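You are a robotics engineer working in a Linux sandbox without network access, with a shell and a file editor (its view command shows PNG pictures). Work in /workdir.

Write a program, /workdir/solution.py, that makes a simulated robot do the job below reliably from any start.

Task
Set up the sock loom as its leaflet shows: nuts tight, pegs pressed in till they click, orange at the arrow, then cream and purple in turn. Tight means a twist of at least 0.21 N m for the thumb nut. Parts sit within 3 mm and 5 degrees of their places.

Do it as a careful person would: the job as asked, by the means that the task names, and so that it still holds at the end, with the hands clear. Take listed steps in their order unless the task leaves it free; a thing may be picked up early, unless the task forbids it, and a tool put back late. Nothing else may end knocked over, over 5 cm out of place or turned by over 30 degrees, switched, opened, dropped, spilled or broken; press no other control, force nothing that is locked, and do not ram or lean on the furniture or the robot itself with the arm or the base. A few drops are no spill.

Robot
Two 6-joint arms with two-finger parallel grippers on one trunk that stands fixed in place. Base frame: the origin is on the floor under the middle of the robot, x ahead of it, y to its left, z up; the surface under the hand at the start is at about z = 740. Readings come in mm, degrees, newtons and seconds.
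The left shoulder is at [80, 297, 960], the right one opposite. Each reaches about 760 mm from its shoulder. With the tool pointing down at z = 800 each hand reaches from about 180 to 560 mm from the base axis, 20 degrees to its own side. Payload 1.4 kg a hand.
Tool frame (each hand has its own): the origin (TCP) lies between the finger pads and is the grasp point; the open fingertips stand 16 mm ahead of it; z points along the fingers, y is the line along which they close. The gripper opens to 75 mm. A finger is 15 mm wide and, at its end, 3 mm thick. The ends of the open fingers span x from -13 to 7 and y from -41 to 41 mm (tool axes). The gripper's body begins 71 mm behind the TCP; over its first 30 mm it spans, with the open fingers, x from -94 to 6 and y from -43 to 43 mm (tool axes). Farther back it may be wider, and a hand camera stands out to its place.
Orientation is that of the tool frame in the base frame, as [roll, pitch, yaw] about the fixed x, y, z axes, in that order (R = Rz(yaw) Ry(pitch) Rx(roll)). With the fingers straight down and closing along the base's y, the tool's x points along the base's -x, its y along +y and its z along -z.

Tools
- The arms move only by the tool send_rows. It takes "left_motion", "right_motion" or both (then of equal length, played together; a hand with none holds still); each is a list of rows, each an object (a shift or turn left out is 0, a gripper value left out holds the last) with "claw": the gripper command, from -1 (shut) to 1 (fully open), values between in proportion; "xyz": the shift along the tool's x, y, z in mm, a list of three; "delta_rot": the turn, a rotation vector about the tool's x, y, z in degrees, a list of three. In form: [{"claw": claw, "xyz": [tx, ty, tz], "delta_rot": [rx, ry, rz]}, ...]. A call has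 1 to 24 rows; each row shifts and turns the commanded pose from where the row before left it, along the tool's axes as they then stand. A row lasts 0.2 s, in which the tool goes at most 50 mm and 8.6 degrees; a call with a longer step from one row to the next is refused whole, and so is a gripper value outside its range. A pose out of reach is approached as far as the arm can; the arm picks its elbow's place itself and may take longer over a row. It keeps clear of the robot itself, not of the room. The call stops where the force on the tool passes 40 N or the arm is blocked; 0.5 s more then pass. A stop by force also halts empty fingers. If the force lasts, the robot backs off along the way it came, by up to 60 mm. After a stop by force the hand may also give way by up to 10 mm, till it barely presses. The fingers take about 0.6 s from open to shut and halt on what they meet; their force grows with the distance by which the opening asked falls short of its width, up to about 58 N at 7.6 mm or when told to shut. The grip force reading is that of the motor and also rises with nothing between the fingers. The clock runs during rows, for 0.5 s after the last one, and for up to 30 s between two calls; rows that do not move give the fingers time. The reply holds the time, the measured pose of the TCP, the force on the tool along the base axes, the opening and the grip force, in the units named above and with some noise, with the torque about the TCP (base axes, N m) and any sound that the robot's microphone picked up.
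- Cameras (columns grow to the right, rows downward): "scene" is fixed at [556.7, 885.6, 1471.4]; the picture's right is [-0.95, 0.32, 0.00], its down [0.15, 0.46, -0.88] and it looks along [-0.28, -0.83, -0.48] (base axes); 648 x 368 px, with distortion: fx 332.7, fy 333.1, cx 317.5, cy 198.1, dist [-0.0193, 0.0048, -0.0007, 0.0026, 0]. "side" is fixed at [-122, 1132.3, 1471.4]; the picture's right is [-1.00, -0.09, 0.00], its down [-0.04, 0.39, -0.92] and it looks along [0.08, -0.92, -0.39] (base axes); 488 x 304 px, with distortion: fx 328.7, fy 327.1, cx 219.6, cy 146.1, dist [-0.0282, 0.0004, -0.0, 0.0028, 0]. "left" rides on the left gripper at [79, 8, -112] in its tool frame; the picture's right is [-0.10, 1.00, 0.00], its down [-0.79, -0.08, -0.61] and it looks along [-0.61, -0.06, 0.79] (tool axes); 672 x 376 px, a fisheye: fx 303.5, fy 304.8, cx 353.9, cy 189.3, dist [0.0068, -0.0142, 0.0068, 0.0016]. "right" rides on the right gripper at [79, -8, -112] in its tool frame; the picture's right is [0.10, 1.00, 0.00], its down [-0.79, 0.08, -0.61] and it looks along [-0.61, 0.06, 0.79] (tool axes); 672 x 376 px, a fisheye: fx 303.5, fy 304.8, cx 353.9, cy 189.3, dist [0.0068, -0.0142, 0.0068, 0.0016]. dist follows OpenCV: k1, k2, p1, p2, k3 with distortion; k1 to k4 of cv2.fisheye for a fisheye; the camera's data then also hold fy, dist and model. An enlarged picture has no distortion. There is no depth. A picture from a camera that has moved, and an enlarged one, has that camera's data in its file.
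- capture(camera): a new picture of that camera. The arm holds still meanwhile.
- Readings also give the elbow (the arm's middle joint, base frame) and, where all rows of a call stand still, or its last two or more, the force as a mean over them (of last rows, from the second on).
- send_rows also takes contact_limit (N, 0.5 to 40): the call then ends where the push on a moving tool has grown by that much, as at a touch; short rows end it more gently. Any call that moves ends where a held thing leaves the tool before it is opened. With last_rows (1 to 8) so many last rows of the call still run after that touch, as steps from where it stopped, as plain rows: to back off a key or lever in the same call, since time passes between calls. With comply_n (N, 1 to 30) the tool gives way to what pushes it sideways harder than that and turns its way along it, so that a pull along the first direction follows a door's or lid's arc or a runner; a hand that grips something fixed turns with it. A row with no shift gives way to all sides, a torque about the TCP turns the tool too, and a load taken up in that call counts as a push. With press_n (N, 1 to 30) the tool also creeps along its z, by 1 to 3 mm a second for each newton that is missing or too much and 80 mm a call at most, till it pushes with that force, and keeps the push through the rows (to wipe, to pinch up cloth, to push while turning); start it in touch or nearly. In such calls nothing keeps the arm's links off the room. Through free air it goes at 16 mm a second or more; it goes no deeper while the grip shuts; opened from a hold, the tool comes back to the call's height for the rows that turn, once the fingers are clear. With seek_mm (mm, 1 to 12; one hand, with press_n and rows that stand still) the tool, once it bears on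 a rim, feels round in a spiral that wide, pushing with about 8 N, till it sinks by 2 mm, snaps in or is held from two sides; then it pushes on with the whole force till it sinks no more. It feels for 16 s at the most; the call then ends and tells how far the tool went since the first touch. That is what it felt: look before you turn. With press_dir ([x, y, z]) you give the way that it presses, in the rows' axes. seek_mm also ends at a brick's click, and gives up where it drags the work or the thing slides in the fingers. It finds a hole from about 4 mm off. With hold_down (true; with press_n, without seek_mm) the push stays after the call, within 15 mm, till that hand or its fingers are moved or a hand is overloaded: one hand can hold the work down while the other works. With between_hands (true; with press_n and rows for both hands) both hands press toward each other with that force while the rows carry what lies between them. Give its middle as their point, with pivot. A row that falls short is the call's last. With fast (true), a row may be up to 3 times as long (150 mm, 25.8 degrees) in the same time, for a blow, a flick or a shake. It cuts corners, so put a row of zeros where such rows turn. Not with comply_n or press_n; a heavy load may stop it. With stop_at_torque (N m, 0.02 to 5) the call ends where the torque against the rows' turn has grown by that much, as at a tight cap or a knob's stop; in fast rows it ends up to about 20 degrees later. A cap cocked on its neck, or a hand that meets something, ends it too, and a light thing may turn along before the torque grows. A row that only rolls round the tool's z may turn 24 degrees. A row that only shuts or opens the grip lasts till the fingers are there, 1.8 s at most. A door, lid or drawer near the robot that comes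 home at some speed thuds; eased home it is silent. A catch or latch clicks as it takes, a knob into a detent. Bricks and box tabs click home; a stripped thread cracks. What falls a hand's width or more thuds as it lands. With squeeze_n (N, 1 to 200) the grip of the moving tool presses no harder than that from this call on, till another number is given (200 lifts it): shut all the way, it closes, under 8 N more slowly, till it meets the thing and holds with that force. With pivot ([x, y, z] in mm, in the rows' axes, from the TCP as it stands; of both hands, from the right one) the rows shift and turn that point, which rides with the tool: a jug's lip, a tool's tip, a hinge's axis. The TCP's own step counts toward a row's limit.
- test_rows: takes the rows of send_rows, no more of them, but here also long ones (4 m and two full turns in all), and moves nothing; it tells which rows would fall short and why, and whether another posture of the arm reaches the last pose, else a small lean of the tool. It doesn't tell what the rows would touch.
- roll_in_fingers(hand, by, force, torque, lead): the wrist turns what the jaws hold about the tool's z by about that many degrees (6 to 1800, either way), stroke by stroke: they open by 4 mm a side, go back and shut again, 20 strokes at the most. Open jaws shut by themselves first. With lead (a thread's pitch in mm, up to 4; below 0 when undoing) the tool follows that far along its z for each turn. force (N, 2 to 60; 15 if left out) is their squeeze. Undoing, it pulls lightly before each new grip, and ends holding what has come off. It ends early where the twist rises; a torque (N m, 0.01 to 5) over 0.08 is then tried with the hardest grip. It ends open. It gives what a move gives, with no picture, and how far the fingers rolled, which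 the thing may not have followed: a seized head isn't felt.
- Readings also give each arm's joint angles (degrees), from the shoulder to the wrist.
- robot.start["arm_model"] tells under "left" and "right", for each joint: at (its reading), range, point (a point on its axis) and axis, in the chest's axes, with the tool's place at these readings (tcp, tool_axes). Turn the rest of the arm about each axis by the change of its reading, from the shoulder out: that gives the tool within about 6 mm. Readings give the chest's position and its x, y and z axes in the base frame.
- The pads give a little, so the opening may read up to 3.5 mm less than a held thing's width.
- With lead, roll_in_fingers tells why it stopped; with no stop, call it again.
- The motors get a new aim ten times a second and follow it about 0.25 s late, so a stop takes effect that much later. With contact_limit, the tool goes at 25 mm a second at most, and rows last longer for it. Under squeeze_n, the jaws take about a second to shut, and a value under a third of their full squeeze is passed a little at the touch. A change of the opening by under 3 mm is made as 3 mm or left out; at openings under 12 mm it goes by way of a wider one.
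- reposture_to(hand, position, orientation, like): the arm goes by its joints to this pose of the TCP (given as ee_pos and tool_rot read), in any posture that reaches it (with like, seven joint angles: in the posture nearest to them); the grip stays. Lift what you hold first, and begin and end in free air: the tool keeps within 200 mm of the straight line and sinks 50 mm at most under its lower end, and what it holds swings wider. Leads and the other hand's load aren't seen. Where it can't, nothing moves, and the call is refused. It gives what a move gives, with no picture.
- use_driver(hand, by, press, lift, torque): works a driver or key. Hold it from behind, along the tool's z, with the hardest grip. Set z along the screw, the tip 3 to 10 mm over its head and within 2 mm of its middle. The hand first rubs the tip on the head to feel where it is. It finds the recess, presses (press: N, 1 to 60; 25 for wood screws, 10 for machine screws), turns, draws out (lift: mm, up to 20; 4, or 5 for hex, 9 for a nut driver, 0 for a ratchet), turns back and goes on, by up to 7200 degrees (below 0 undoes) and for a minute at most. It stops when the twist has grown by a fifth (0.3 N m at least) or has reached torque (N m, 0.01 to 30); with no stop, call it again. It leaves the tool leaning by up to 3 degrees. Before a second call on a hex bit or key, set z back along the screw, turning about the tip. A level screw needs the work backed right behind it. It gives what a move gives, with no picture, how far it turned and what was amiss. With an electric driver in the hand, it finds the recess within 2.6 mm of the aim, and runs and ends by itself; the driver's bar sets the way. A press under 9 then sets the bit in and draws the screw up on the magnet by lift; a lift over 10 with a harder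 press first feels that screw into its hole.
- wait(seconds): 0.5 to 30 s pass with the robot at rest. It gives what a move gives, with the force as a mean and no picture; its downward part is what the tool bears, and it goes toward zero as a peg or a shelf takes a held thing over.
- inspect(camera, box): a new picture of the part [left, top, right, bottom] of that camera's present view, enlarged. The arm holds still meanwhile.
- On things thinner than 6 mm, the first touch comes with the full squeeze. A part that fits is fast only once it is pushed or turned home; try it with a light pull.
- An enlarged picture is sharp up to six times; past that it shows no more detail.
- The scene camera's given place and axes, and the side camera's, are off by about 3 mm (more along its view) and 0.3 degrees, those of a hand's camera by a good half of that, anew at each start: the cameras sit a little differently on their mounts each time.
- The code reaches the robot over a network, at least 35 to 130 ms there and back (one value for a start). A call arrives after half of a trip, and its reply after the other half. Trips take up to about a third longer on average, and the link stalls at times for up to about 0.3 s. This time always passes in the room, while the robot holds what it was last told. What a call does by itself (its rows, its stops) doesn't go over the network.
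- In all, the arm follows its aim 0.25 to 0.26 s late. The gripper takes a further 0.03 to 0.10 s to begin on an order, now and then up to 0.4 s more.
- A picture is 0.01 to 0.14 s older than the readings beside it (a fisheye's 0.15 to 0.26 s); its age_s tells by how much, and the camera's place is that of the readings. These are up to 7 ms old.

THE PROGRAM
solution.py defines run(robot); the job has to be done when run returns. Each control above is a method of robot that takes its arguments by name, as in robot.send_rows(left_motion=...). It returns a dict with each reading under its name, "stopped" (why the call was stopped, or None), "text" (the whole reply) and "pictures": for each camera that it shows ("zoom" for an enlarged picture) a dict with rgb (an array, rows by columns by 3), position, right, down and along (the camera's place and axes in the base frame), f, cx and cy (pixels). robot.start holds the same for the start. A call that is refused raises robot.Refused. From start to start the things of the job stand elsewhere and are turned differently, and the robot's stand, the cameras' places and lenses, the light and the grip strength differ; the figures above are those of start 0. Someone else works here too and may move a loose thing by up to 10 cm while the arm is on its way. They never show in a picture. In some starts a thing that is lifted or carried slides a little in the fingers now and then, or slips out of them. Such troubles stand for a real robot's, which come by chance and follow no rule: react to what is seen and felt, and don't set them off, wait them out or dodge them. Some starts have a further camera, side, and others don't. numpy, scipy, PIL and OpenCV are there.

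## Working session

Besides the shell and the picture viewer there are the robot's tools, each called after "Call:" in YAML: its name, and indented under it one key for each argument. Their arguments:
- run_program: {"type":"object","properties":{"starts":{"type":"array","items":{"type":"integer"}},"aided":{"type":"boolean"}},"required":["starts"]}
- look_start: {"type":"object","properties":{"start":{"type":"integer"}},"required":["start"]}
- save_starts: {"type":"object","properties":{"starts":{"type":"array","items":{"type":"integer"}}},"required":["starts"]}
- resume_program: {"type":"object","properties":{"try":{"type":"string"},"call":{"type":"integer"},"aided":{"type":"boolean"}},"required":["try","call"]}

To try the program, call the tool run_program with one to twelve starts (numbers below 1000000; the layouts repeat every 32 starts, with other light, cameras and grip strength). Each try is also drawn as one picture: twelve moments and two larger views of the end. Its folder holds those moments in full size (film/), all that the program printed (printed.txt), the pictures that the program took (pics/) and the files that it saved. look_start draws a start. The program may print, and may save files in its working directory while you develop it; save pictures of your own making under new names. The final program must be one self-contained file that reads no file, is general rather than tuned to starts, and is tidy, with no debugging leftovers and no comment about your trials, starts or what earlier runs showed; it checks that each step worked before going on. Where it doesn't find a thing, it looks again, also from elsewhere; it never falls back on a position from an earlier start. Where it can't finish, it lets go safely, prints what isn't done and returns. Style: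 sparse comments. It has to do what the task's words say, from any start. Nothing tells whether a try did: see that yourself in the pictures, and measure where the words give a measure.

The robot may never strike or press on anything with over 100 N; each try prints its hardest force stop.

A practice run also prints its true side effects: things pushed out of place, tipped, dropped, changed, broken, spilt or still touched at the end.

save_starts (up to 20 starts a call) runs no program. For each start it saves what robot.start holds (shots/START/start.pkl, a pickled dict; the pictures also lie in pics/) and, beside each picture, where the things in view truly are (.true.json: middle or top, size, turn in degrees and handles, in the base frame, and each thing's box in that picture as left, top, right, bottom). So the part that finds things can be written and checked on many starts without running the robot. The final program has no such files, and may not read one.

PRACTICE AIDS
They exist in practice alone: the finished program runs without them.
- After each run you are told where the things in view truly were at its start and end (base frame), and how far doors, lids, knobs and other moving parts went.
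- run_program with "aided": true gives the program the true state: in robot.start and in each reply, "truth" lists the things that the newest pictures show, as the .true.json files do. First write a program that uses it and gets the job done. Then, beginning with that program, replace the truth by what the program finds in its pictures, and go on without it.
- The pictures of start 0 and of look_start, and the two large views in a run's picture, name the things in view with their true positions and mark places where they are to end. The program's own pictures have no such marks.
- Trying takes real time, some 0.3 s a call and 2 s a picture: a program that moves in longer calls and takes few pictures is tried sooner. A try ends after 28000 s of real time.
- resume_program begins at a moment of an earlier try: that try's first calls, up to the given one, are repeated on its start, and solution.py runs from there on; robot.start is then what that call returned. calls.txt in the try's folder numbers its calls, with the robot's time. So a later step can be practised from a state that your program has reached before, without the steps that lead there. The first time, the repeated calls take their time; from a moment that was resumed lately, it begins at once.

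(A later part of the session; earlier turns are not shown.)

```bash
cd /workdir && cat src/f_plan.py src/d_find.py
```

```text
# ---------------------------------------------------------------- planning

LEANS = np.arange(-45.0, 66, 5)
PEG_LEANS = np.arange(-5.0, 51, 5)
PEG_PAD = np.array([0.0, 0, 9])
HOVER, HOVER_OPENING = 34.0, 48.0
WALLS = np.array([edge for box in RACKS + RAILS[:1] + [MAT] for edge in list(rim(*box))[::3]
                  if min(floor_at(edge[:3] - 2 * edge[3:] + d * np.cross(UP, edge[3:])) for d in (-12, 12)) == box[4]
                  and floor_at(edge[:3] + 3 * edge[3:]) < box[4] - 10 and on_table(edge[:3], 20)])
Grasp = namedtuple('Grasp', 'p R flush opening width dip by_head cost')


def penalty(value, bad, good, slack=0.0):
    return np.where(value < bad - slack, np.inf, 10 * (np.maximum(good - value, 0) / (good - bad)) ** 2)


def effort(arm, p, R, opening, lifts=(4, 12, 26), stretch=1.3, target=None):
    """The cost of lowering the hand to each of these poses; endless where it is out of reach, blocked or pinches a bystander."""
    cost, gap, opening = np.full(len(p), np.inf), np.full(len(p), np.inf), np.broadcast_to(opening, len(p))
    ok = np.nonzero(norm((p - apply(R, TCP) - arm.base())[:, :2], axis=1) < 620)[0]
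    if len(ok):
        q, high = arm.joints(p[ok], R[ok]), arm.joints(p[ok] + HOVER * UP, R[ok])
        margin = np.minimum(arm.margin(q), arm.margin(high) + 3)
        cost[ok] = np.maximum(penalty(margin, 2, 12), stretch * penalty(q[:, 2], 36, 82, 3 + 2 * arm.daring))
        ok, q, high = (v[np.isfinite(cost[ok])] for v in (ok, q, high))
        gap[ok] = np.minimum(arm.leeway(q, opening[ok]), arm.leeway(high, np.maximum(opening[ok], HOVER_OPENING)))
        ok = ok[opening[ok] < 40]
        bystanders = [t for t in arm.things if t.standing() and t is not target]
        gap[ok] = np.minimum(gap[ok], bead_gap(place(p[ok], R[ok], FINGER[::2] * [1, 0, 1]), bystanders, STUDS[:0]).min(-1))
    for lift in (None,) + lifts:
        ok = np.nonzero(np.isfinite(cost) & (gap > 0.3 - arm.daring))[0]
        for k in np.split(ok, range(150, len(ok), 150)) if len(ok) else ():
            found = arm.clearance(p[k] + (lift or 0) * UP, R[k], opening[k])
            gap[k] = np.minimum(gap[k], 3.5 + 2 * found if lift is None else found)
    return cost + penalty(gap, 0.3, 4.5, arm.daring)


def pad_point(lean, height, shift=0.0):
    """The spot on the pads that lies this high above the fingertips' lowest corner."""
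    x = np.interp(lean, (-45, 0, 45), (-6, -0.5, 1.9)) + shift
    a = np.radians(lean)
    return np.stack([x, 0 * x, 16 - (height - np.where(lean > 0, 6 - x, x + 7) * np.abs(np.sin(a))) / np.cos(a)], -1)


def swing(held):
    """The lean of the tool at which the held peg hangs straight down."""
    return np.degrees(np.arctan2(-held.R[0, 2], -held.R[2, 2]))


def grasps(thing, direct):
    """Ways to take the thing: those from which it can be fitted, or all. It turns flush with the pads as they shut."""
    frame, centre, around, twists = thing.R, thing.p, range(-180, 180, 15), (-35, -20, 0, 20, 35)
    if thing.standing():
        rows = [grid([0], around, [0], PEG_LEANS, [0], (23, 31), [8], [0], [13.3])]
    elif thing.kind == 'peg':
        across = unit(np.cross(thing.R[:, 2], UP))
        frame = np.array([-thing.R[:, 2], across, np.cross(across, thing.R[:, 2])]).T
        rows = [grid([0], (0, 180), [0], LEANS, (-10, 0, 10), (20, 27), (5.8, 4.4), [0], [13.3])]
        if not direct:
            rows += [grid([along], [yaw], twists, LEANS[1::2], (-18, 0, 18), (19, 26, 38), (6, 4.4), [0], [10.5])
                     for along, yaw in ((16, 0), (21, 180))]
            rows += [grid([19.8], (90, -90), (-8, 0, 8), LEANS, [0], (59, 67), (6, 4.4), (-3, 0, 3), [51.2])]
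    elif thing.kind == 'bridge':
        centre = thing.at(0, 0, -6)
        rows = [grid((-6, 4, 14, 24), (0, 180), [0], LEANS, [0], (51, 60), (4.5, 3), [0], [42.6])]
        if not direct:
            rows += [grid((-10, 5, 20, 35, 50), (0, 180), twists, LEANS[1::2], [0], (51, 60, 75), (4.5, 3), [0], [42.6]),
                     grid((-10, 20, 50), (0, 180), twists, LEANS[1::2], (-9, 9), (51, 60, 72), (7, 5.5), [0], [42.6])]
    else:
        centre = thing.at(0, 0, -5)
        rows = [grid([0], around, [0], LEANS[4:-2], [0], (36, 45), [6.5], [0], [26.8])]
    rows = np.hstack(rows)
    skew, opening, width = np.radians(np.abs(rows[2])), rows[5], rows[8]
    along, yaw, twist, lean, side, opening, height, shift, width = rows[:, opening > width / np.cos(skew) + 16 * np.tan(skew) + 4]
    slope = np.abs(np.sin(np.radians(side)))
    R, flush = frame @ tool(yaw + twist, lean, side), frame @ tool(yaw, lean, side * (thing.kind == 'peg'))
    pad = pad_point(lean, height - opening / 2 * slope, shift)
    if thing.standing():
        pad[:] = PEG_PAD
    cost = ((lean - 10) / 25) ** 2 + 0.25 * np.abs(side) + 1.5 * (np.minimum(height.max(), 6) - height).clip(0) + (twist / 12) ** 2
    p = centre + along[:, None] * frame[:, 0] - apply(R, pad)
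    return Grasp(p, R, flush, opening, width, (opening - width) / 2 * slope, width == 13.3, cost + 0.4 * np.abs(shift))


def some(grasp, which):
    return Grasp(*(values[which] for values in grasp))


def apart(grasp, p, R):
    """How unlike the pose each grasp is; 1 is about 10 mm or 10 degrees."""
    return norm(grasp.p - p, axis=-1) / 10 + norm(grasp.R - R, axis=(-2, -1)) * 4


def in_hand(thing, grasp):
    turn = grasp.R @ grasp.flush.T
    middle = grasp.p + grasp.R @ PEG_PAD
    return thing.moved(middle + turn @ (thing.p - middle), turn @ thing.R).within(grasp.p, grasp.R)


def lever(R, head):
    """How far a peg held by its head stands out sideways from the wrist."""
    return norm(apply(R, TCP + head + 74 * UP)[..., :2], axis=-1)


def insertions(arm, holes, head, leans):
    """Costs and yaws, by hole and lean, of pressing in a peg held by its head; a long lever strains the wrist."""
    k, lean, off = grid(range(len(holes)), leans, range(-60, 61, 12))
    hole = np.array(holes)[k.astype(int)]
    yaw = heading(hole - arm.base()) + off
    R = tool(yaw, lean)
    cost = effort(arm, hole - PEG_COLLAR * UP - apply(R, head), R, 25, (0, 14)) + (lever(R, head) / 55) ** 2 + (off / 40) ** 2
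    cost, yaw = (v.reshape(len(holes), len(leans), -1) for v in (cost + penalty(lean, -12, 10), yaw))
    return cost.min(2), np.take_along_axis(yaw, cost.argmin(2)[..., None], 2)[..., 0]


def swipe_costs(costs):
    """Costs by lean where the lean comes from a swipe, and so is some degrees off."""
    padded = np.pad(costs, 1, constant_values=np.inf)
    return costs + 0.5 * np.minimum(np.maximum(padded[:-2], padded[2:]) - np.minimum(costs, 99), 12).clip(0)


def seated(colour, spot):
    if colour == 'brown':
        return Thing('bridge', colour, spot - 14 * UP, rot('z', -90 * np.sign(spot[1])))
    return Thing('nut', colour, spot + 7.5 * UP, np.eye(3)) if colour == 'brass' else peg_in(spot, colour)


def seatings(colour, stud):
    """Poses in which a bridge or nut is set onto a stud. A bridge goes in with its near edge first, which also saves reach."""
    thing = seated(colour, stud)
    if thing.kind == 'bridge':
        return [(thing.p + 1.5 * UP, rot('y', -4) @ thing.R)]
    return [(thing.p, rot('z', yaw)) for yaw in range(0, 360, 30)]


def fitter(arm, colour, places):
    """Gives the function that tells the cost of getting a thing from each grasp into the best of these places."""
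    def rigid(thing, grasp):
        costs = []
        for p, R in (seating for stud in places for seating in seatings(colour, stud)):
            turn = R @ thing.R.T
            costs.append(effort(arm, p + (grasp.p - thing.p) @ turn.T, turn @ grasp.R, grasp.opening, (4, 14)))
        return np.min(costs, 0)

    def swung(thing, grasp):
        way = -thing.R[:, 2] @ grasp.R
        b = np.degrees(np.arctan2(way[:, 0], way[:, 2]))
        as_is = np.interp(b, PEG_LEANS, by_lean.clip(0, 999), 999, 999)
        swiped = (swipe_costs(by_lean) + 4 + (np.abs(b[:, None] - PEG_LEANS) / 50) ** 2).min(1)
        return np.minimum(np.where(as_is < 99, as_is, np.inf), swiped + penalty(np.minimum(b + 100, 112 - b), 0, 30))

    if colour not in PEG_COLOURS:
        return rigid
    by_lean = insertions(arm, places, PEG_PAD, PEG_LEANS)[0].min(0)
    return swung


def strokes(arm, top):
    """The longest run of hand poses in which the arm can turn a nut clockwise, and the pads' spot on it."""
    best, yaws = (0, None, None), heading(top - arm.base()) + np.arange(110, -111, -10)
    for lean in range(0, 41, 5):
        R, pad = tool(yaws, lean), pad_point(lean, 6.5)
        fine = np.r_[False, effort(arm, top - 5 * UP - R @ pad, R, 42, (4,), 0.7) < 6, False]
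        for start, end in np.nonzero(np.diff(fine))[0].reshape(-1, 2):
            merit = min(end - start - 1, 18) * (1 - lean / 70)
            if merit > best[0]:
                best = merit, R[start:end], pad
    return best


def plan_swipe(arm, goal):
    """A path on which a wall swings the lightly held peg towards the goal lean; returns it with the swing it gives."""
    b = swing(arm.held)
    s = np.sign(goal - b)
    k, lean = grid(range(len(WALLS)), np.arange(-60, 66, 5))
    first, last = s * (lean - b), np.maximum(s * (lean - goal), -22)
    k, lean, first, last = (v[(first < 56) & (first > last + 2) & (first > -10)] for v in (k.astype(int), lean, first, last))
    tip, out = WALLS[k, :3] - 8 * UP, WALLS[k, 3:]
    R = tool(heading(-s * out), lean)

    def hand(angle, pick=slice(None)):
        a = np.radians(angle)[:, None]
        off = np.where(a > 0, 4 * np.cos(a), 4 / np.cos(a) - 7 * np.tan(a))
        return tip[pick] + (off - PEG_TIP * np.sin(a)) * out[pick] - PEG_TIP * np.cos(a) * UP - R[pick] @ arm.held.p

    room = np.min([bead_gap(tip + d * out + 0.6 * d * UP, arm.things) for d in (4, 16, 28)], 0)
    cost = penalty(room, 9, 16) + (first.clip(30) - 30) ** 2 / 120 + 0.25 * (last - s * (lean - goal)) + (last.clip(None, 0) / 14) ** 2
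    cost += 3 * (tip[:, 2] < MAT_Z) + norm(tip - arm.pose()[0], axis=1) / 150
    for p in (hand(first) + 7 * out, hand(last), hand((first + last) / 2)):
        ok = np.isfinite(cost)
        cost[ok] += effort(arm, p[ok], R[ok], 26, (0,)) / 2
    if not np.isfinite(cost).any():
        raise Trouble('no wall is in reach to swing the peg against')
    k = cost.argmin()
    angles = np.linspace(first[k], last[k], int((first[k] - last[k]) / 5) + 2)
    return hand(angles, k), R[k], out[k], lean[k] - s * last[k] - b


def resting(held, by_head):
    """An orientation of the tool for laying the thing down, and the thing's pose in the hand once it lies."""
    if held.kind != 'peg':
        return held.R.T, held
    if abs(held.R[1, 2]) > 0.7:
        return tool(0, 20), held
    b = swing(held)
    way = 1 if b < 5 else -1
    lean = b + 90 * way
    if by_head:
        lean = np.clip(15, *sorted((lean, b + 45 * way)))
    return tool(0, lean), held.swung(lean - 90 * way - b)


def rests(arm, held, by_head, opening):
    """Free spots on the mat where the arm can lay down what it holds: costs, hand poses and the thing as it lies."""
    R, held = resting(held, by_head)
    spots = np.hstack([grid(range(-175, -79, 24), range(-216, 217, 27), [MAT_Z]), grid((-150, -100, -50, 0), (-375, 375), [MAT_Z])]).T
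    k, yaw = grid(range(len(spots)), range(0, 360, 20))
    R = rot('z', yaw) @ R
    p = spots[k.astype(int)] - apply(R, held.middle())
    spheres = held.beads()
    P = place(p, R, spheres[:, :3])
    lift = np.maximum(MAT_Z + 0.3 - (P[..., 2] - spheres[:, 3]).min(1), MAT_Z + 0.8 - place(p, R, hand_points(opening))[..., 2].min(1))
    p, P = p + lift[:, None] * UP, P + lift[:, None, None] * UP
    room = (np.minimum(box_gap(P, GROUND[2:]), bead_gap(P, arm.things)) - spheres[:, 3]).min(1)
    room = np.minimum(room, np.minimum(P[..., 0].min(1) - MAT[0], MAT[3] - np.abs(P[..., 1]).max(1)))
    cost = penalty(room, 5, 20) / 2
    ok = np.isfinite(cost)
    cost[ok] += effort(arm, p[ok], R[ok], opening)
    return cost, p, R, held
# ---------------------------------------------------------------- finding things

PEG_COLOURS = ('orange', 'purple', 'cream')
LEAST = {'orange': 0.42, 'purple': 0.42, 'cream': 0.6, 'brass': 0.55, 'brown': 0.5}


class Backdrop:
    """The yarn box, and the leaflet, which leans back from where the table's warm colour ends."""

    def __init__(self):
        self.feet, self.foot, self.slant = np.zeros((0, 2)), 155.0, 0.0

    def note(self, view):
        P = np.stack(np.meshgrid(np.arange(143, 226), np.arange(-10, 311, 20), TABLE_Z), -1)[:, :, 0]
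        rgb = sample(view.rgb, view.project(P)) + 8
        warm = np.log(rgb[..., 0] / rgb[..., 2])
        shown = np.minimum.accumulate(view.sees(P) & (unit(view.pos - P)[..., 2] > 0.7), 1)
        fades = (warm[:, :-6] - warm[:, 6:] > 0.15) & shown[:, 6:]
        self.feet = np.vstack([self.feet, P[np.arange(len(P)), fades.argmax(1) + 4][fades.any(1), :2]])
        if len(self.feet) > 10:
            slants = np.linspace(-0.1, 0.1, 21)
            feet = self.feet[:, 0] - np.outer(slants, self.feet[:, 1])
            middle = np.median(feet, 1)
            k = np.minimum(np.abs(feet - middle[:, None]), 5).sum(1).argmin()
            self.foot, self.slant = middle[k], slants[k]

    def gap(self, P):
        x, y, z = np.moveaxis(P, -1, 0)
        leaflet = 0.91 * (self.foot + self.slant * y - x) + 0.41 * (z - TABLE_Z)
        return np.minimum(box_gap(P, YARN_BOX), np.maximum(leaflet, -120 - y))


def outline(view, pieces, step):
    """Points along the silhouette of convex pieces, and their outward normals in the picture."""
    hulls = []
    for P in pieces:
        uv = view.project(P)
        order = cv2.convexHull(uv.astype(np.float32), returnPoints=False)[:, 0]
        side = np.roll(uv[order], -1, 0) - uv[order]
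        length = norm(side, axis=1) + 1e-9
        hulls.append((P[order], uv[order], side[:, ::-1] * [1, -1] / length[:, None], length))
    points, normals = [], []
    for P, _, out, length in hulls:
        ends = np.cumsum(length)
        along = np.arange(step / 2, min(ends[-1], 4000), step)
        k = np.searchsorted(ends, along)
        Q = P[k] + (np.roll(P, -1, 0) - P)[k] * (1 - (ends[k] - along) / length[k])[:, None]
        beside = view.project(Q) + 1.5 * out[k]
        bare = np.all([(beside @ n.T - (uv * n).sum(1)).max(1) > 0 for _, uv, n, _ in hulls], 0)
        points.append(Q[bare])
        normals.append(out[k][bare])
    return np.vstack(points), np.vstack(normals)


def find_edges(view, P, normals, reach, colour):
    """Along each normal: the offset of the likeliest edge of something of this colour, its strength and its sidedness."""
    t = np.arange(-int(reach) - 3, int(reach) + 4)
    uv = view.project(P)[:, None] + normals[:, None] * t[:, None]
    S, like = sample(view.rgb, uv) + 14, sample(view.like[colour], uv)
    slope = norm((S[:, 2:] - S[:, :-2]) / S.mean(1, keepdims=True) @ CONTRAST, axis=2)
    before, here, after = slope[:, 1:-3], slope[:, 2:-2], slope[:, 3:-1]
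    inside, outside = like[:, :-6], like[:, 6:]
    merit = here / (here + 0.1) * (here >= before) * (here > after) * (0.3 + inside) * (1.3 - 0.8 * outside)
    pick = np.arange(len(P)), (merit * np.exp(-0.5 * (t[3:-3] / reach) ** 2)).argmax(1)
    bulge = np.maximum(2 * here[pick] - before[pick] - after[pick], 1e-6)
    offset = t[3:-3][pick[1]] + np.clip(0.5 * (after[pick] - before[pick]) / bulge, -0.5, 0.5)
    return offset, ramp(here[pick], 0.015, 0.08) * (merit[pick] > 0), (inside - outside)[pick]


def trace(view, thing, shifts, turns, reaches):
    """Moves the thing's silhouette onto the picture's edges; the score is the share of it that finds them."""
    scale = view.scale(thing.middle())
    spread = np.zeros((6, 6))
    spread[:3, :3], spread[3:, 3:] = shifts, np.radians(turns)
    found, x = thing.moved(thing.p, thing.R), np.zeros(6)
    found.score = 0.0
    for reach in reaches:
        P, normals = outline(view, [place(found.p, found.R, s) for s in SHAPES[thing.kind]], max(1.5, 1.2 * scale))
        seen = view.sees(P)
        found.seen = seen.mean() if len(P) else 0.0
        if found.seen < 0.4:
            return found
        P, normals, reach = P[seen], normals[seen], max(2.0, reach * scale)
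        offset, strength, _ = find_edges(view, P, normals, reach, thing.colour)
        J = np.einsum('ij,ijk->ik', normals, pixel_jacobian(view.f, view.pos, view.axes, P, found.p)[1]) @ spread
        step, noise = np.zeros(6), max(0.7, 0.3 * scale)
        for width in (reach, reach / 2, reach / 3, reach / 4):
            weight = strength / (1 + ((offset - J @ step) / max(width, noise)) ** 2) ** 2 / (1.5 * noise) ** 2
            step = np.linalg.solve(J.T * weight @ J + np.eye(6), J.T * weight @ offset - x)
        x = x + step
        found.p, found.R = thing.p + (spread @ x)[:3], expm((spread @ x)[3:]) @ thing.R
    found.score = np.mean(strength * np.exp(-0.5 * ((offset - J @ step) / noise) ** 2))
    return found


def coloured(view, thing):
    core = thing.beads()[:, :3]
    core = core[view.sees(core)]
    return ramp(sample(view.like[thing.colour], view.project(core)).mean(), 0.15, 0.6) if len(core) else 0.0


def fit(view, thing, shift_sd, turn_sd, reaches=(5, 3, 2, 1.2, 0.8)):
    found = trace(view, thing, np.diag(shift_sd), np.diag(turn_sd), reaches)
    found.score *= coloured(view, found)
    return found


def peg_frame(towards_ball):
    z = unit(towards_ball)
    x = unit(np.cross([0.36, 0.48, 0.8], z))
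    return np.array([x, np.cross(z, x), z]).T


def on_floor(view, uv, height):
    for z in (RAIL_Z, RACK_Z, PLATE_Z, MAT_Z, TABLE_Z):
        P = view.on_plane(uv, z + height)
        if floor_at(P) >= z:
            break
    return P


def bars(view, backdrop):
    """Middles, directions and colours of peg-sized bars in the picture, as seen from above."""
    corners = view.on_plane(np.argwhere(view.free[::24, ::24])[:, ::-1] * 24, MAT_Z + 7)[:, :2]
    low = np.clip(np.maximum(corners.min(0), view.pos[:2] - 300), (-260, -500), (100, 400))
    high = np.maximum(np.minimum(np.minimum(corners.max(0), view.pos[:2] + 300), (235, 470)), low + 60)
    X, Y = np.meshgrid(np.arange(low[0], high[0]), np.arange(low[1], high[1]))
    P = np.stack([X, Y, np.full(X.shape, MAT_Z + 7)], -1)
    uv = view.project(P)
    below = view.on_plane(uv, TABLE_Z + 7)
    over_table = on_table(below, -4) & (backdrop.gap(below) > -5)
    valid = (view.sees(P) & over_table & (unit(view.pos - P)[..., 2] > 0.6)).astype(np.float32)
    image = np.log(sample(view.rgb, uv) + 14) @ CONTRAST
    gx, gy = (cv2.Sobel(image, -1, a, 1 - a, scale=0.25) for a in (1, 0))
    xx, xy, yy = (gx * gx).sum(2), (gx * gy).sum(2), (gy * gy).sum(2)
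    likes = [sample(view.like[c], uv) * valid for c in PEG_COLOURS]
    U, V = np.meshgrid(np.arange(-32, 33), np.arange(-32, 33))
    angles, best, which = np.radians(np.arange(0, 180, 9)), np.zeros(X.shape, np.float32), np.zeros(X.shape + (2,), int)
    for turn, a in enumerate(angles):
        c, s = float(np.cos(a)), float(np.sin(a))
        along, across = U * c + V * s, V * c - U * s

        def mean(values, mask):
            return cv2.filter2D(values, -1, mask.astype(np.float32) / mask.sum(), borderType=cv2.BORDER_CONSTANT)

        def edges(i, j):
            slope = np.sqrt(np.abs(xx * i * i + 2 * xy * i * j + yy * j * j)) - 0.5 * np.sqrt(np.abs(xx * j * j - 2 * xy * i * j + yy * i * i))
            return cv2.dilate(slope.clip(0) / (slope.clip(0) + 0.06) * valid, np.ones((3, 3), np.uint8))

        flank, end = edges(-s, c), edges(c, s)
        flanks = np.minimum(*[mean(flank, (np.abs(along) < 20) & (np.abs(across - d) < 0.8)) for d in (6, -6)])
        ends = np.minimum(*[mean(end, (np.abs(along - d) < 1.5) & (np.abs(across) < 3)) for d in (26, -26)])
        for colour, like in enumerate(likes):
            score = (flanks + 0.5 * ends) * mean(like, (np.abs(along) < 24) & (np.abs(across) < 3.5))
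            which[score > best] = turn, colour
            best = np.maximum(best, score)
    peaks = np.argwhere((best > 0.4) & (best == cv2.dilate(best, np.ones((11, 11), np.uint8))))
    for i, j in sorted(peaks, key=lambda peak: -best[tuple(peak)])[:22]:
        a, colour = which[i, j]
        yield P[i, j], np.array([np.cos(angles[a]), np.sin(angles[a]), 0]), PEG_COLOURS[colour]


def lying_peg(view, middle, way, colour):
    head, collar = on_floor(view, view.project(middle + 19 * way), HEAD), on_floor(view, view.project(middle - 15 * way), 7.5)
    return fit(view, Thing('peg', colour, head, peg_frame(head - collar)), (4, 4, 0.4), (1.5, 1.5, 10))


def ground_gap(thing):
    spheres = thing.beads()
    return (box_gap(spheres[:, :3], GROUND) - spheres[:, 3] + 0.4).min()


def tilted(view, level):
    """The thing as found lying level, unless it fits clearly better when propped up on something."""
    if not 0.7 * LEAST[level.colour] < level.score < 0.85:
        return level
    free = level
    for _ in range(1 + (ground_gap(level) < -6)):
        free = fit(view, free, (5, 5, 4), (14, 14, 8), (5, 3, 2, 1.2, 0.8))
        free.p = free.p - (view.pos - free.middle()) / (view.pos - free.middle())[2] * ground_gap(free)
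    free = fit(view, free, (2, 2, 0.5), (6, 6, 4), (2, 1.2, 0.8))
    lead = 0.08 if ground_gap(level) > -6 else -0.1
    return free if free.score > level.score + lead and norm(logm(free.R @ level.R.T)[:2]) < 0.6 else level


def peg_in(hole, colour, score=1.0):
    return Thing('peg', colour, hole - PEG_COLLAR * UP, np.eye(3), score)


def standing_peg(view, hole):
    core = view.project(peg_in(hole, None).beads()[:7, :3])
    colour = next((c for c in PEG_COLOURS[:2] if sample(view.like[c], core).mean() > 0.5), 'cream')
    return peg_in(hole, colour, max(0.01, fit(view, peg_in(hole, colour), (0.8, 0.8, 1), (1, 1, 1), (2.5, 1.5, 1, 0.8)).score))


def blobs(view, colour, width, z):
    size = int(width * view.f / max(view.pos[2] - z, 100)) | 1
    mask = cv2.morphologyEx(((view.like[colour] > 0.5) * view.free).astype(np.uint8), cv2.MORPH_OPEN, np.ones((size, size), np.uint8))
    for contour in cv2.findContours(mask, cv2.RETR_EXTERNAL, cv2.CHAIN_APPROX_NONE)[0]:
        (x, y), (a, b), turn = cv2.minAreaRect(view.on_plane(contour[:, 0], z)[:, :2].astype(np.float32))
        if on_table(np.array([x, y]), 0):
            yield np.array([x, y, z]), max(a, b), min(a, b), turn + 90 * (b > a)


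def lying_nut(view, middle):
    return fit(view, Thing('nut', 'brass', on_floor(view, view.project(middle), 10) + 5 * UP, np.eye(3)), (5, 5, 0.4), (1, 1, 1))


def lying_bridge(view, middle, turn):
    guess = Thing('bridge', 'brown', on_floor(view, view.project(middle), 6) + rot('z', turn) @ [-20, 0, 6], rot('z', turn))
    found = tilted(view, fit(view, guess, (6, 6, 0.4), (1, 1, 8), (9, 6, 4, 2, 1.2, 0.8)))
    ways = [found, found.moved(found.at(40, 0, 0), found.R @ rot('z', 180))]
    return min(ways, key=lambda t: hole_shade(view, t.p, t.R, 3.8) + hole_shade(view, t.at(HOLE_SPAN, 0, 0), t.R, 4.2))


def lying_thing(view, kind, colour, middle, way):
    if kind == 'bridge':
        return lying_bridge(view, middle, heading(way))
    if kind == 'nut':
        return tilted(view, lying_nut(view, middle))
    return max((tilted(view, lying_peg(view, middle, s * way, colour)) for s in (1, -1)), key=lambda t: t.score)


def hole_shade(view, p, R, radius):
    """Brightness within a would-be hole against that round it."""
    inner, outer = (sample(view.rgb, view.project(place(p, R, lathe((0, r))))).mean() + 5 for r in (0.55 * radius, radius + 2.5))
    return inner / outer


def overlap(a, b):
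    A, B = a.beads(), b.beads()
    return (A[:, None, 3] + B[:, 3] - norm(A[:, None, :3] - B[:, :3], axis=2)).max()


def hidden(view, P, things, margin):
    """Which points lie in line with these things in this view."""
    spheres = np.vstack([np.zeros((0, 4))] + [t.beads() for t in things])
    off = norm(np.cross(unit(P[:, None] - view.pos), spheres[:, :3] - view.pos), axis=2)
    return np.any(off < spheres[:, 3] + margin, 1)


def alike(a, b):
    return a.colour == b.colour and norm(a.p - b.p) < 8


def lying_things(view, known, backdrop, least):
    guesses = [(t.kind, t.colour, t.middle(), t.R[:, 2 if t.kind == 'peg' else 0]) for t in known]
    guesses += [('peg', colour, middle, way) for middle, way, colour in bars(view, backdrop)]
    for middle, length, width, _ in blobs(view, 'brass', 4, MAT_Z + 8):
        if 14 < width and length < 75:
            guesses.append(('nut', 'brass', middle, UP))
    for middle, length, width, turn in blobs(view, 'brown', 12, MAT_Z + 8):
        if 25 < width < 75 and 60 < length < 125:
            guesses.append(('bridge', 'brown', middle, rot('z', turn)[:, 0]))
    kept = []
    for thing in sorted((lying_thing(view, *guess) for guess in guesses), key=lambda t: -t.score * (1 + t.seen)):
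        if any(t.colour == thing.colour and norm(t.middle() - thing.middle()) < 7 for t in known):
            credible = thing.score > least[thing.colour] - 0.1 and thing.seen > 0.6
        else:
            credible = thing.score > least[thing.colour] and thing.seen > 0.9
        possible = on_table(thing.middle(), 3) and backdrop.gap(thing.middle()) > 2
        if credible and possible and unit(view.pos - thing.middle())[2] > 0.55 and all(overlap(thing, other) < 5 for other in kept):
            kept.append(thing)
    return kept
```

```bash
cd /workdir && cat src/c_view.py; cat dbg.py dbg2.py build.sh; cat t31.py t32.py
```

```text
# ---------------------------------------------------------------- pictures

MAT_HUE = np.array([-0.1, 0.05])
CONTRAST = np.array([[0.33, 1.5, 0.6], [0.33, 0, -1.2], [0.33, -1.5, 0.6]], np.float32)


def sample(image, uv):
    flat = np.asarray(uv, np.float32).reshape(-1, 2)
    padded = np.pad(flat, ((0, -len(flat) % 512 + 512), (0, 0))).reshape(-1, 512, 2)
    out = cv2.remap(image, padded, None, cv2.INTER_LINEAR, borderMode=cv2.BORDER_REPLICATE)
    return out.reshape((-1,) + image.shape[2:])[:len(flat)].reshape(np.shape(uv)[:-1] + image.shape[2:])


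def ramp(value, zero, one):
    return np.clip((value - zero) / (one - zero), 0, 1)


class View:
    def __init__(self, picture, mount, opening):
        self.rgb = cv2.GaussianBlur(picture['rgb'].astype(np.float32), (0, 0), 0.8)
        self.f, self.centre = picture['f'], np.array([picture['cx'], picture['cy']])
        self.pos, self.axes = mount
        free = np.zeros(self.rgb.shape[:2], np.uint8)
        free[3:-3, 3:-3] = 1
        pieces = [(finger(z) + [0, opening / 2, 0]) * [1, s, 1] for z in ((16, 0, -12), (-12, -33, -60)) for s in (1, -1)]
        for piece in pieces + [block(-97, 8, -62, 62, -60, -100)]:
            cv2.fillConvexPoly(free, cv2.convexHull(self.project(piece).astype(np.int32)), 0)
        self.free = cv2.erode(free, np.ones((int(self.f / 45) | 1,) * 2, np.uint8)).astype(np.float32)

    def hues(self):
        logs = np.log(self.rgb + 8)
        return logs[..., ::2] - logs[..., 1:2]

    def cast(self):
        """The camera's colour cast, in a list that is empty unless the mat shows it plainly."""
        P = np.stack(grid(range(-195, 135, 8), range(-400, 400, 8), [MAT_Z]), -1)
        seen = sample(self.hues(), self.project(P[self.sees(P) & (floor_at(P) == MAT_Z)])) - MAT_HUE
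        alike = seen[np.abs(seen - np.median(seen, 0)).max(1) < 0.08] if len(seen) > 200 else []
        return [np.median(alike, 0)] if len(alike) > len(seen) / 2 else []

    def balance(self, tint):
        red, blue = np.moveaxis((self.hues() - tint).astype(np.float32), -1, 0)
        warm, glare = red - blue, 0.25 * ramp(self.rgb[..., 0], 225, 250)
        self.like = {
            'purple': ramp(red + blue, 0.1, 0.45) * ramp(blue, 0, 0.12), 'orange': ramp(red + glare, 0.4, 0.6) * ramp(blue, -0.3, -0.5),
            'cream': ramp(warm, -0.08, 0.03) * ramp(warm, 0.5, 0.35) * ramp(red + blue, 0.1, 0),
            'brass': np.maximum(ramp(blue, -0.5, -0.8) * ramp(red, 0.55, 0.4), ramp(self.rgb[..., :2].min(2), 225, 245)),
            'brown': ramp(red, 0.02, 0.12) * ramp(red + blue, -0.1, -0.03) * ramp(blue, 0.15, 0.03) * ramp(red, 0.7, 0.55)}

    def slopes(self):
        return np.hypot(*np.gradient(np.log(self.rgb + 14).mean(2)))

    def scale(self, P):
        return self.f / max((P - self.pos) @ self.axes[:, 2], 30.0)

    def project(self, P):
        X = (P - self.pos) @ self.axes
        return X[..., :2] / np.maximum(X[..., 2:], 1.0) * self.f + self.centre

    def sees(self, P):
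        return sample(self.free, self.project(P)) > 0.99

    def on_plane(self, uv, z):
        d = (np.asarray(uv, float) - self.centre) / self.f
        ray = np.concatenate([d, np.ones(d.shape[:-1] + (1,))], -1) @ self.axes.T
        return self.pos + ray * ((z - self.pos[2]) / np.minimum(ray[..., 2:], -1e-3))


def pixel_jacobian(f, pos, axes, P, pivot):
    """Pixels of P, and how they move as P shifts and turns about pivot."""
    X = (P - pos) @ axes
    depth = np.maximum(X[:, 2], 30.0)
    uv = X[:, :2] / depth[:, None]
    D = np.zeros((len(P), 2, 3))
    D[:, 0, 0] = D[:, 1, 1] = 1
    D[:, :, 2] = -uv
    D = D * (f / depth)[:, None, None] @ axes.T
    return uv * f, np.concatenate([D, np.cross((P - pivot)[:, None], D)], 2)


def dark_spots(view):
    red = view.rgb[..., 0]
    size = int(np.clip(15 * view.f / max(view.pos[2] - RAIL_Z, 90), 15, 121)) | 1
    ground = cv2.morphologyEx(red, cv2.MORPH_CLOSE, np.ones((size, size), np.uint8))
    t = np.radians(np.arange(0, 360, 15))
    spots = []
    for level in (0.62, 0.75):
        for contour in cv2.findContours((red < level * ground).astype(np.uint8), cv2.RETR_LIST, cv2.CHAIN_APPROX_NONE)[0]:
            area = cv2.contourArea(contour)
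            if not 15 < area < size * size or len(contour) < 8:
                continue
            (x, y), (a, b), turn = cv2.fitEllipse(contour)
            known = any(np.hypot(x - s[0], y - s[1]) < a / 2 for s in spots)
            if known or abs(area / (np.pi * a * b / 4 + 1e-9) - 1) > 0.08 or a < 0.33 * b:
                continue
            pad = 3 + 0.08 * a
            ring = np.c_[(a / 2 + pad) * np.cos(t), (b / 2 + pad) * np.sin(t)] @ rot('z', turn)[:2, :2].T + [x, y]
            rim = sample(view.rgb, ring)
            inside = ring.min() > 0 and np.all(ring.max(0) < np.array(red.shape[::-1]) - 1)
            if inside and np.all(rim[:, 0] > 0.9 * rim[:, 2]) and rim[:, 0].min() > 0.55 * np.median(rim[:, 0]):
                spots.append((x, y, b))
    return np.array(spots).reshape(-1, 3)


def hole_misfit(view, seen, holes):
    """How the holes' pixels move with the camera, and how far off they are, both in units of their noise."""
    uv, J = pixel_jacobian(view.f, view.pos, view.axes, holes, view.pos)
    return -J.reshape(-1, 6) / 0.3, (seen - view.centre - uv).ravel() / 0.3


def edge_misfit(view, cov, reach):
    """The same for the top edges of the bright wood and the dark mat, where they are foreseen well enough."""
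    P, out = EDGES[:, :3], EDGES[:, 3:]
    sight = unit(view.pos - P)
    useful = view.sees(P) & (sight[:, 2] > 0.45) & ((P[:, 2] > MAT_Z) | ((sight * out).sum(1) < -0.05))
    P, out = P[useful], out[useful]
    uv, J = pixel_jacobian(view.f, view.pos, view.axes, P, view.pos)
    normals = unit(apply(J[..., :3], np.cross(UP, out)))[:, ::-1] * [1, -1]
    scale = (normals * apply(J[..., :3], out)).sum(1)
    J = -np.einsum('ij,ijk->ik', normals, J) / scale[:, None]
    t = np.arange(-reach - 0.4, reach + 0.41, 0.1)
    light = sample(view.rgb[..., 0], view.project(P[:, None] + t[:, None] * out[:, None])) + 14
    drop = (light[:, :-8] - light[:, 8:]) / light.max(1, keepdims=True) * np.where(P[:, 2:] > MAT_Z, 1, -1)
    k = drop.argmax(1)
    good = (drop.max(1) > 0.05 * np.abs(scale).clip(1, 3)) & (k > 0) & (k < drop.shape[1] - 1) & ((J @ cov * J).sum(1) < 2.5 ** 2)
    noise = np.hypot(0.5, 0.8 / scale)
    return (J / noise[:, None])[good], (t[k + 4] / noise)[good]


def match_holes(view, cov, spots):
    """Pairs dark spots with the kit's holes, growing each guess as far as one camera pose explains it."""
    info = np.linalg.inv(cov)

    def predict(d, P):
        pos = view.pos + d[:3]
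        uv, J = pixel_jacobian(view.f, pos, expm(d[3:]) @ view.axes, P, pos)
        return uv + view.centre, -J

    def fit(pairs, d, steps):
        seen, holes = np.array(pairs).T
        for _ in range(steps):
            uv, J = predict(d, HOLES[holes])
            J, r = J.reshape(-1, 6) / 0.3, (spots[seen, :2] - uv).ravel() / 0.3
            post = np.linalg.inv(info + J.T @ J)
            step = post @ (J.T @ r - info @ d)
            step /= max(1.0, norm(step[3:]) / 0.2)
            d = d + step
        return d, post, np.sum((r - J @ step) ** 2) + d @ info @ d

    def distances(d, post):
        uv, J = predict(d, HOLES)
        S = J @ post @ J.transpose(0, 2, 1)
        S = S + np.eye(2) * (0.6 + 0.05 * np.sqrt(S[:, 0, 0] + S[:, 1, 1]))[:, None, None] ** 2
        r = spots[:, None, :2] - uv
        m = np.einsum('ijk,jkl,ijl->ij', r, np.linalg.inv(S), r)
        m[:, (HOLES - view.pos - d[:3]) @ view.axes[:, 2] < 40] = np.inf
        return m, np.log(np.linalg.det(S))

    first = distances(np.zeros(6), cov)[0]
    guesses = []
    for i in np.argsort(1e3 * (first.min(1) > 16) - spots[:, 2])[::max(1, len(spots) // 5)]:
        for j in np.nonzero(first[i] < 16)[0]:
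            if any((i, j) in pairs for _, pairs in guesses):
                continue
            pairs, d = [(i, j)], np.zeros(6)
            while True:
                d, post, misfit = fit(pairs, d, 3 if len(pairs) < 3 else 1)
                m, spread = distances(d, post)
                m[[a for a, _ in pairs]] = m[:, [b for _, b in pairs]] = np.inf
                if misfit > 60 + 8 * len(pairs) or m.min() > 14:
                    break
                pairs.append(np.unravel_index(np.where(m <= 14, m + spread, np.inf).argmin(), m.shape))
            d, post, misfit = fit(pairs, d, 3)
            guesses.append((9 * len(pairs) - misfit / 2 + np.linalg.slogdet(post @ info)[1] / 2, pairs))
    guesses.sort(key=lambda g: -g[0])
    if not guesses or any(score > guesses[0][0] - 5 and not set(pairs) & set(guesses[0][1]) for score, pairs in guesses[1:]):
        return 0.0, []
    return guesses[0]


# ---- debugging layer
import pickle, time, re, builtins, resource
LOG=open('log.txt','w')
def print(*a): builtins.print(*a,file=LOG,flush=True)
np.set_printoptions(precision=1, suppress=True, linewidth=170)
NVIEW=[0]; TAG=['']; LAST={}; VERBOSE=1
def _picture(self, box):
    r=self.listen(self.robot.inspect(camera=self.hand, box=[int(v) for v in box])); pic=r['pictures']['zoom']
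    view=View(pic,self.mount,self.opening); LAST['pic']=(pic,r.get('truth')); view.n=NVIEW[0]; NVIEW[0]+=1
    return view
Arm.picture=_picture
def _logged(f):
    def g(self,*a,**k):
        p,R=self.pose(); view=f(self,*a,**k); p1,R1=self.pose(); pic,truth=LAST['pic']
        d=dict(n=view.n,tag=TAG[0],hand=self.hand,f=pic['f'],cx=pic['cx'],cy=pic['cy'],pos=view.pos,axes=view.axes,tool=(p1,R1),before=(p,R),opening=self.opening,holes=getattr(view,'holes',-1),tint=np.median(self.casts,0),mount=self.mount,edges=getattr(view,'edges',-1),
               q=self.q,motor=self.motor,cmd=self.cmd,errors=self.errors,truth=truth,t=LAST.get('t'),things=[(t.kind,t.colour,t.p,t.R,t.score) for t in self.things],
               held=None if self.held is None else (self.held.kind,self.held.colour,self.held.p,self.held.R,self.held.score))
        with open('views.pkl','ab') as fh: pickle.dump(d,fh)
        if VERBOSE>1 and d['holes']>=0: print('  view',view.n,TAG[0],self.hand,'holes',view.holes,'edges',getattr(view,'edges',0),'jump',p1-p,'%.2f'%np.degrees(norm(logm(R1@R.T))))
        return view
    return g
Arm.look=_logged(Arm.look); Arm.zoom=_logged(Arm.zoom)
def note(view,things):
    with open('extra.pkl','ab') as fh: pickle.dump((view.n,[(t.kind,t.colour,t.p,t.R,t.score) for t in things]),fh)
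_read=Arm.read
class TimeUp(BaseException): pass
CAP=[4600]
def read(self,reply,halted=False):
    LAST['t']=reply['time_s']; self.reply=reply
    if reply['time_s']>CAP[0]: CAP[0]=1e9; raise TimeUp()
    odd=[l for l in reply['text'].split('\n') if l and not re.match(r'(left|right)_(ee_pos|tool_rot|ft_force|torque|width|grasp_force|joint angles|elbow): [^a-z]*$|chest|head pan|time_s|stops so far|(left|right)_mean force|(left|right) joints allow',l)]
    if odd and reply['time_s']>0 and VERBOSE: print('      ! t%.0f'%reply['time_s'],*odd)
    return _read(self,reply,halted)
Arm.read=read
def info(a,tag,*more):
    r=a.reply;h=a.hand;p,R=a.pose()
    print(tag,'t%.1f'%r['time_s'],p,'F',np.array(r[h+'_ft_force']),'e',a.cmd-a.motor,'w',a.opening,r[h+'_grasp_force'],*more)
# ---- job tracing
import traceback
def T(): return 't%.0f'%LAST.get('t',0)
def deg(R):
    y=heading(R[:,1])-90; Q=rot('z',-y)@R
    return 'yaw %.0f lean %.0f side %.0f'%((y+180)%360-180,np.degrees(np.arctan2(Q[0,2],-Q[2,2])),np.degrees(np.arcsin(R[2,1])))
def desc(t): return '%s%s %s h%.0f e%.0f s%.2f'%(t.colour,' STAND' if t.standing() else '',t.middle(),heading(-t.R[:,2] if t.kind=='peg' else t.R[:,0]),np.degrees(np.arcsin(t.R[2,2 if t.kind=='peg' else 0])),t.score)
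def wrap(cls,name,before=None,after=None):
    f=getattr(cls,name)
    def g(self,*a,**k):
        old=TAG[0]
        if cls is Job and name!='observe': TAG[0]=name
        if before: before(self,*a,**k)
        try: r=f(self,*a,**k)
        finally: TAG[0]=old
        if after: after(self,r,*a,**k)
        return r
    setattr(cls,name,g)
def held(a):
    h=a.held; return 'p %s b %.1f side %.1f'%(h.p,swing(h),np.degrees(np.arcsin(np.clip(-h.R[1,2],-1,1)))) if h.kind=='peg' else 'p %s'%h.p
wrap(Job,'take',lambda s,arm,t,g,f:print(T(),'PICK' if f else 'CARRY',arm.hand,desc(t),deg(g.R),'open %d w %.0f cost %.1f d%.1f'%(g.opening,g.width,g.cost,arm.daring),'head' if g.by_head else '','v%d'%NVIEW[0]),
     lambda s,r,arm,t,g,f:print('   got w %.1f'%arm.opening,held(arm),'' if apart(s.grasp,g.p,g.R)<1 else 'replanned '+deg(s.grasp.R)))
wrap(Job,'swipe',lambda s,goal:print('   swipe to',goal,'from %.0f'%swing(s.arm.held)))
_ps=plan_swipe
def plan_swipe(arm,goal):
    r=_ps(arm,goal); print('      wall',r[0][-1],deg(r[1]),'gain %.0f n %d'%(r[3],len(r[0]))); return r
wrap(Arm,'measure',None,lambda a,r,*x,**k:print('      measure %.2f'%r,held(a),'v%d'%(NVIEW[0]-1)))
def post_enter(s,r,hole,yaw,o): print('   enter',hole[:2],'yaw %.0f q2 %.0f'%(yaw,s.arm.q[2]),o,'seen',rot('z',-yaw)@(s.arm.tip()-hole),'IN' if r is None else 'miss')
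wrap(Job,'enter',None,post_enter)
wrap(Arm,'draws_out',None,lambda a,r:print('   draws_out',r,LAST.pop('d',''),'w %.1f'%a.opening,T(),'v%d'%NVIEW[0]))
wrap(Job,'review',None,lambda s,r:print(T(),'review v%d'%NVIEW[0]))
def pre_push(a,point,force,sway=0): LAST['F']=max(LAST.get('F',0),force)
wrap(Arm,'push',pre_push)
wrap(Job,'press',lambda s,*a:LAST.update(F=0),lambda s,r,h,f,sway=0:print('   %s F %.0f'%('rock' if sway else 'press',LAST['F']),'depth %.1f'%r,'SNAP' if 'snap' in s.arm.heard else 'none',s.arm.held.refused))
def post_slide(s,r,mark,R,off,way,tilt):
    if s.arm.held.kind!='peg': print('   slide',mark[1],'q2 %.0f'%s.arm.q[2],off[:2],'->',s.arm.tip()-mark)
wrap(Job,'slide_in',None,post_slide)
def pre_rails(s,hand): LAST['rails']=[]; LAST['tw']=[]
wrap(Job,'drop_between_rails',pre_rails,lambda s,r,h:print('   rails',LAST.pop('rails')))
def post_follow(a,r,path,*x,**k):
    if 'rails' in LAST and len(path)==14 and x: LAST['rails'].append((round(float(a.tip()[2]),1),round(float(a.held.carried(*a.pose()).at(60,0,-12)[2]),1)))
wrap(Arm,'follow',None,post_follow)
wrap(Job,'lay',None,lambda s,r:print('   laid',deg(s.arm.pose()[1]),s.arm.pose()[0]))
wrap(Job,'fit_on_stud',None,lambda s,r:print('   on stud',deg(s.arm.pose()[1]),T()))
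wrap(Job,'tighten',lambda s,stud:(LAST.update(tw=[]),print(T(),'tighten',stud)),lambda s,r,stud:print('   tight',s.arm.hand,deg(s.arm.pose()[1]),len(LAST['tw']),np.array(LAST['tw'][-14:]).round(2).tolist()))
wrap(Arm,'follow',None,lambda a,r,*x,**k:LAST['tw'].append(a.twist) if k.get('slack')==10 else None)
wrap(Job,'survey',None,lambda s,r,*a:print(T(),'survey',{c:len(s.loose(c)) for c in list(PLACES)+[None]},'v%d'%NVIEW[0]))
wrap(Job,'recover',lambda s:print('   recover',T(),s.arm.pose()[0],'w',s.arm.opening,'v%d'%NVIEW[0],LAST.pop('rails','')))
wrap(Job,'fit_peg')
def logged_things(s,r):
    with open('after.pkl','ab') as fh: pickle.dump((r.n,[(t.kind,t.colour,t.p,t.R,t.score) for t in s.things]),fh)
wrap(Job,'observe',None,logged_things)
def summary(s,r): print('END',T(),'open',{c:len(s.open_places(c)) for c in PLACES},'tight',len(s.tight),'fails',len(s.failed),'cpu %.0f'%time.process_time(),'MB',resource.getrusage(0).ru_maxrss//1024)
wrap(Job,'finish',None,summary)

_print=print
def print(*a):
    _print(*a)
    if a and a[0]=='Trouble:' and not isinstance(a[1],Trouble): _print(traceback.format_exc())
def run(robot):
    job=Job(robot)
    try: job.work()
    except TimeUp: print('TIME UP')
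    except Exception: print('CRASH',traceback.format_exc())
    job.finish()
wrap(Job,'confirm',None,lambda s,r,t:print('   confirm',desc(t),any(overlap(u,t)>5 for u in s.lying()),T()))
#!/bin/sh
cd /workdir; cat src/*.py "$@" > solution.py; python3 -m py_compile solution.py
# moment about the peg's tip that a 20 N push gives when the leads come from the nominal chain
import dv,numpy as np,glob,sys,pickle
S=dv.module()
from sol_mod import *
np.set_printoptions(precision=2,suppress=True,linewidth=170)
for run in sys.argv[1:]:
    V=[];f=open(run+'/views.pkl','rb')
    while True:
        try: V.append(pickle.load(f))
        except EOFError: break
    for hand in SIDE:
        out=[]
        for d in V:
            if d['hand']!=hand or not d['held'] or d['held'][0]!='peg' or d['tag']!='fit_peg': continue
            k,c,hp,hR,s=d['held']; tip=hp+hR@[0,0,PEG_TIP]; p,R=d['tool']
            if (p+R@tip)[2]>772: continue
            q=d['q']; p0,R0,piv,ax,_=chain(hand,d['motor'])
            tau=np.array([a@np.cross(p0+R0@tip-at,-20*UP)/1000 for at,a in zip(piv,ax)])
            P,A=true_pose(hand,q+0.1*np.eye(7,6,-1),d['errors']); P=P+A@tip
            J=np.hstack([(P[1:]-P[0])/1000,logm(A[1:]@A[0].T)])/np.radians(0.1)
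            w=np.linalg.solve(J,tau); yaw=heading(R[:,1])-90
            out.append(np.r_[rot('z',-yaw)@w[:3],rot('z',-yaw)@w[3:],np.degrees(norm(logm(R@R0.T)[:2]))])
        if out: print(run[-8:],hand[0],len(out),np.median(out,0))
import dv,numpy as np,cv2,sys
from mont import mont
S=dv.module()
from sol_mod import *
np.set_printoptions(precision=1,suppress=True,linewidth=170)
V=dv.load(sys.argv[1]); ims=[]
def box(x0,x1,y0,y1,z): return np.vstack([np.linspace(a,b,30) for a,b in zip([(x0,y0,z),(x0,y1,z),(x1,y1,z)],[(x0,y1,z),(x1,y1,z),(x1,y0,z)])])
for i in sys.argv[2:]:
    d=V[int(i)]; v=dv.view(S,d); im=v.raw
    for z,x,col in ((820,172,(0,255,0)),(740,172,(0,0,255)),(740,182,(255,0,0)),(751,138.9,(0,255,255))):
        for uv in v.project(box(x,300,-445,-130,z)): cv2.circle(im,tuple(int(u) for u in uv),1,col,-1)
    ims.append(im[::-1,::-1].copy())
mont(ims,'v/a.png',2,0.95)
```

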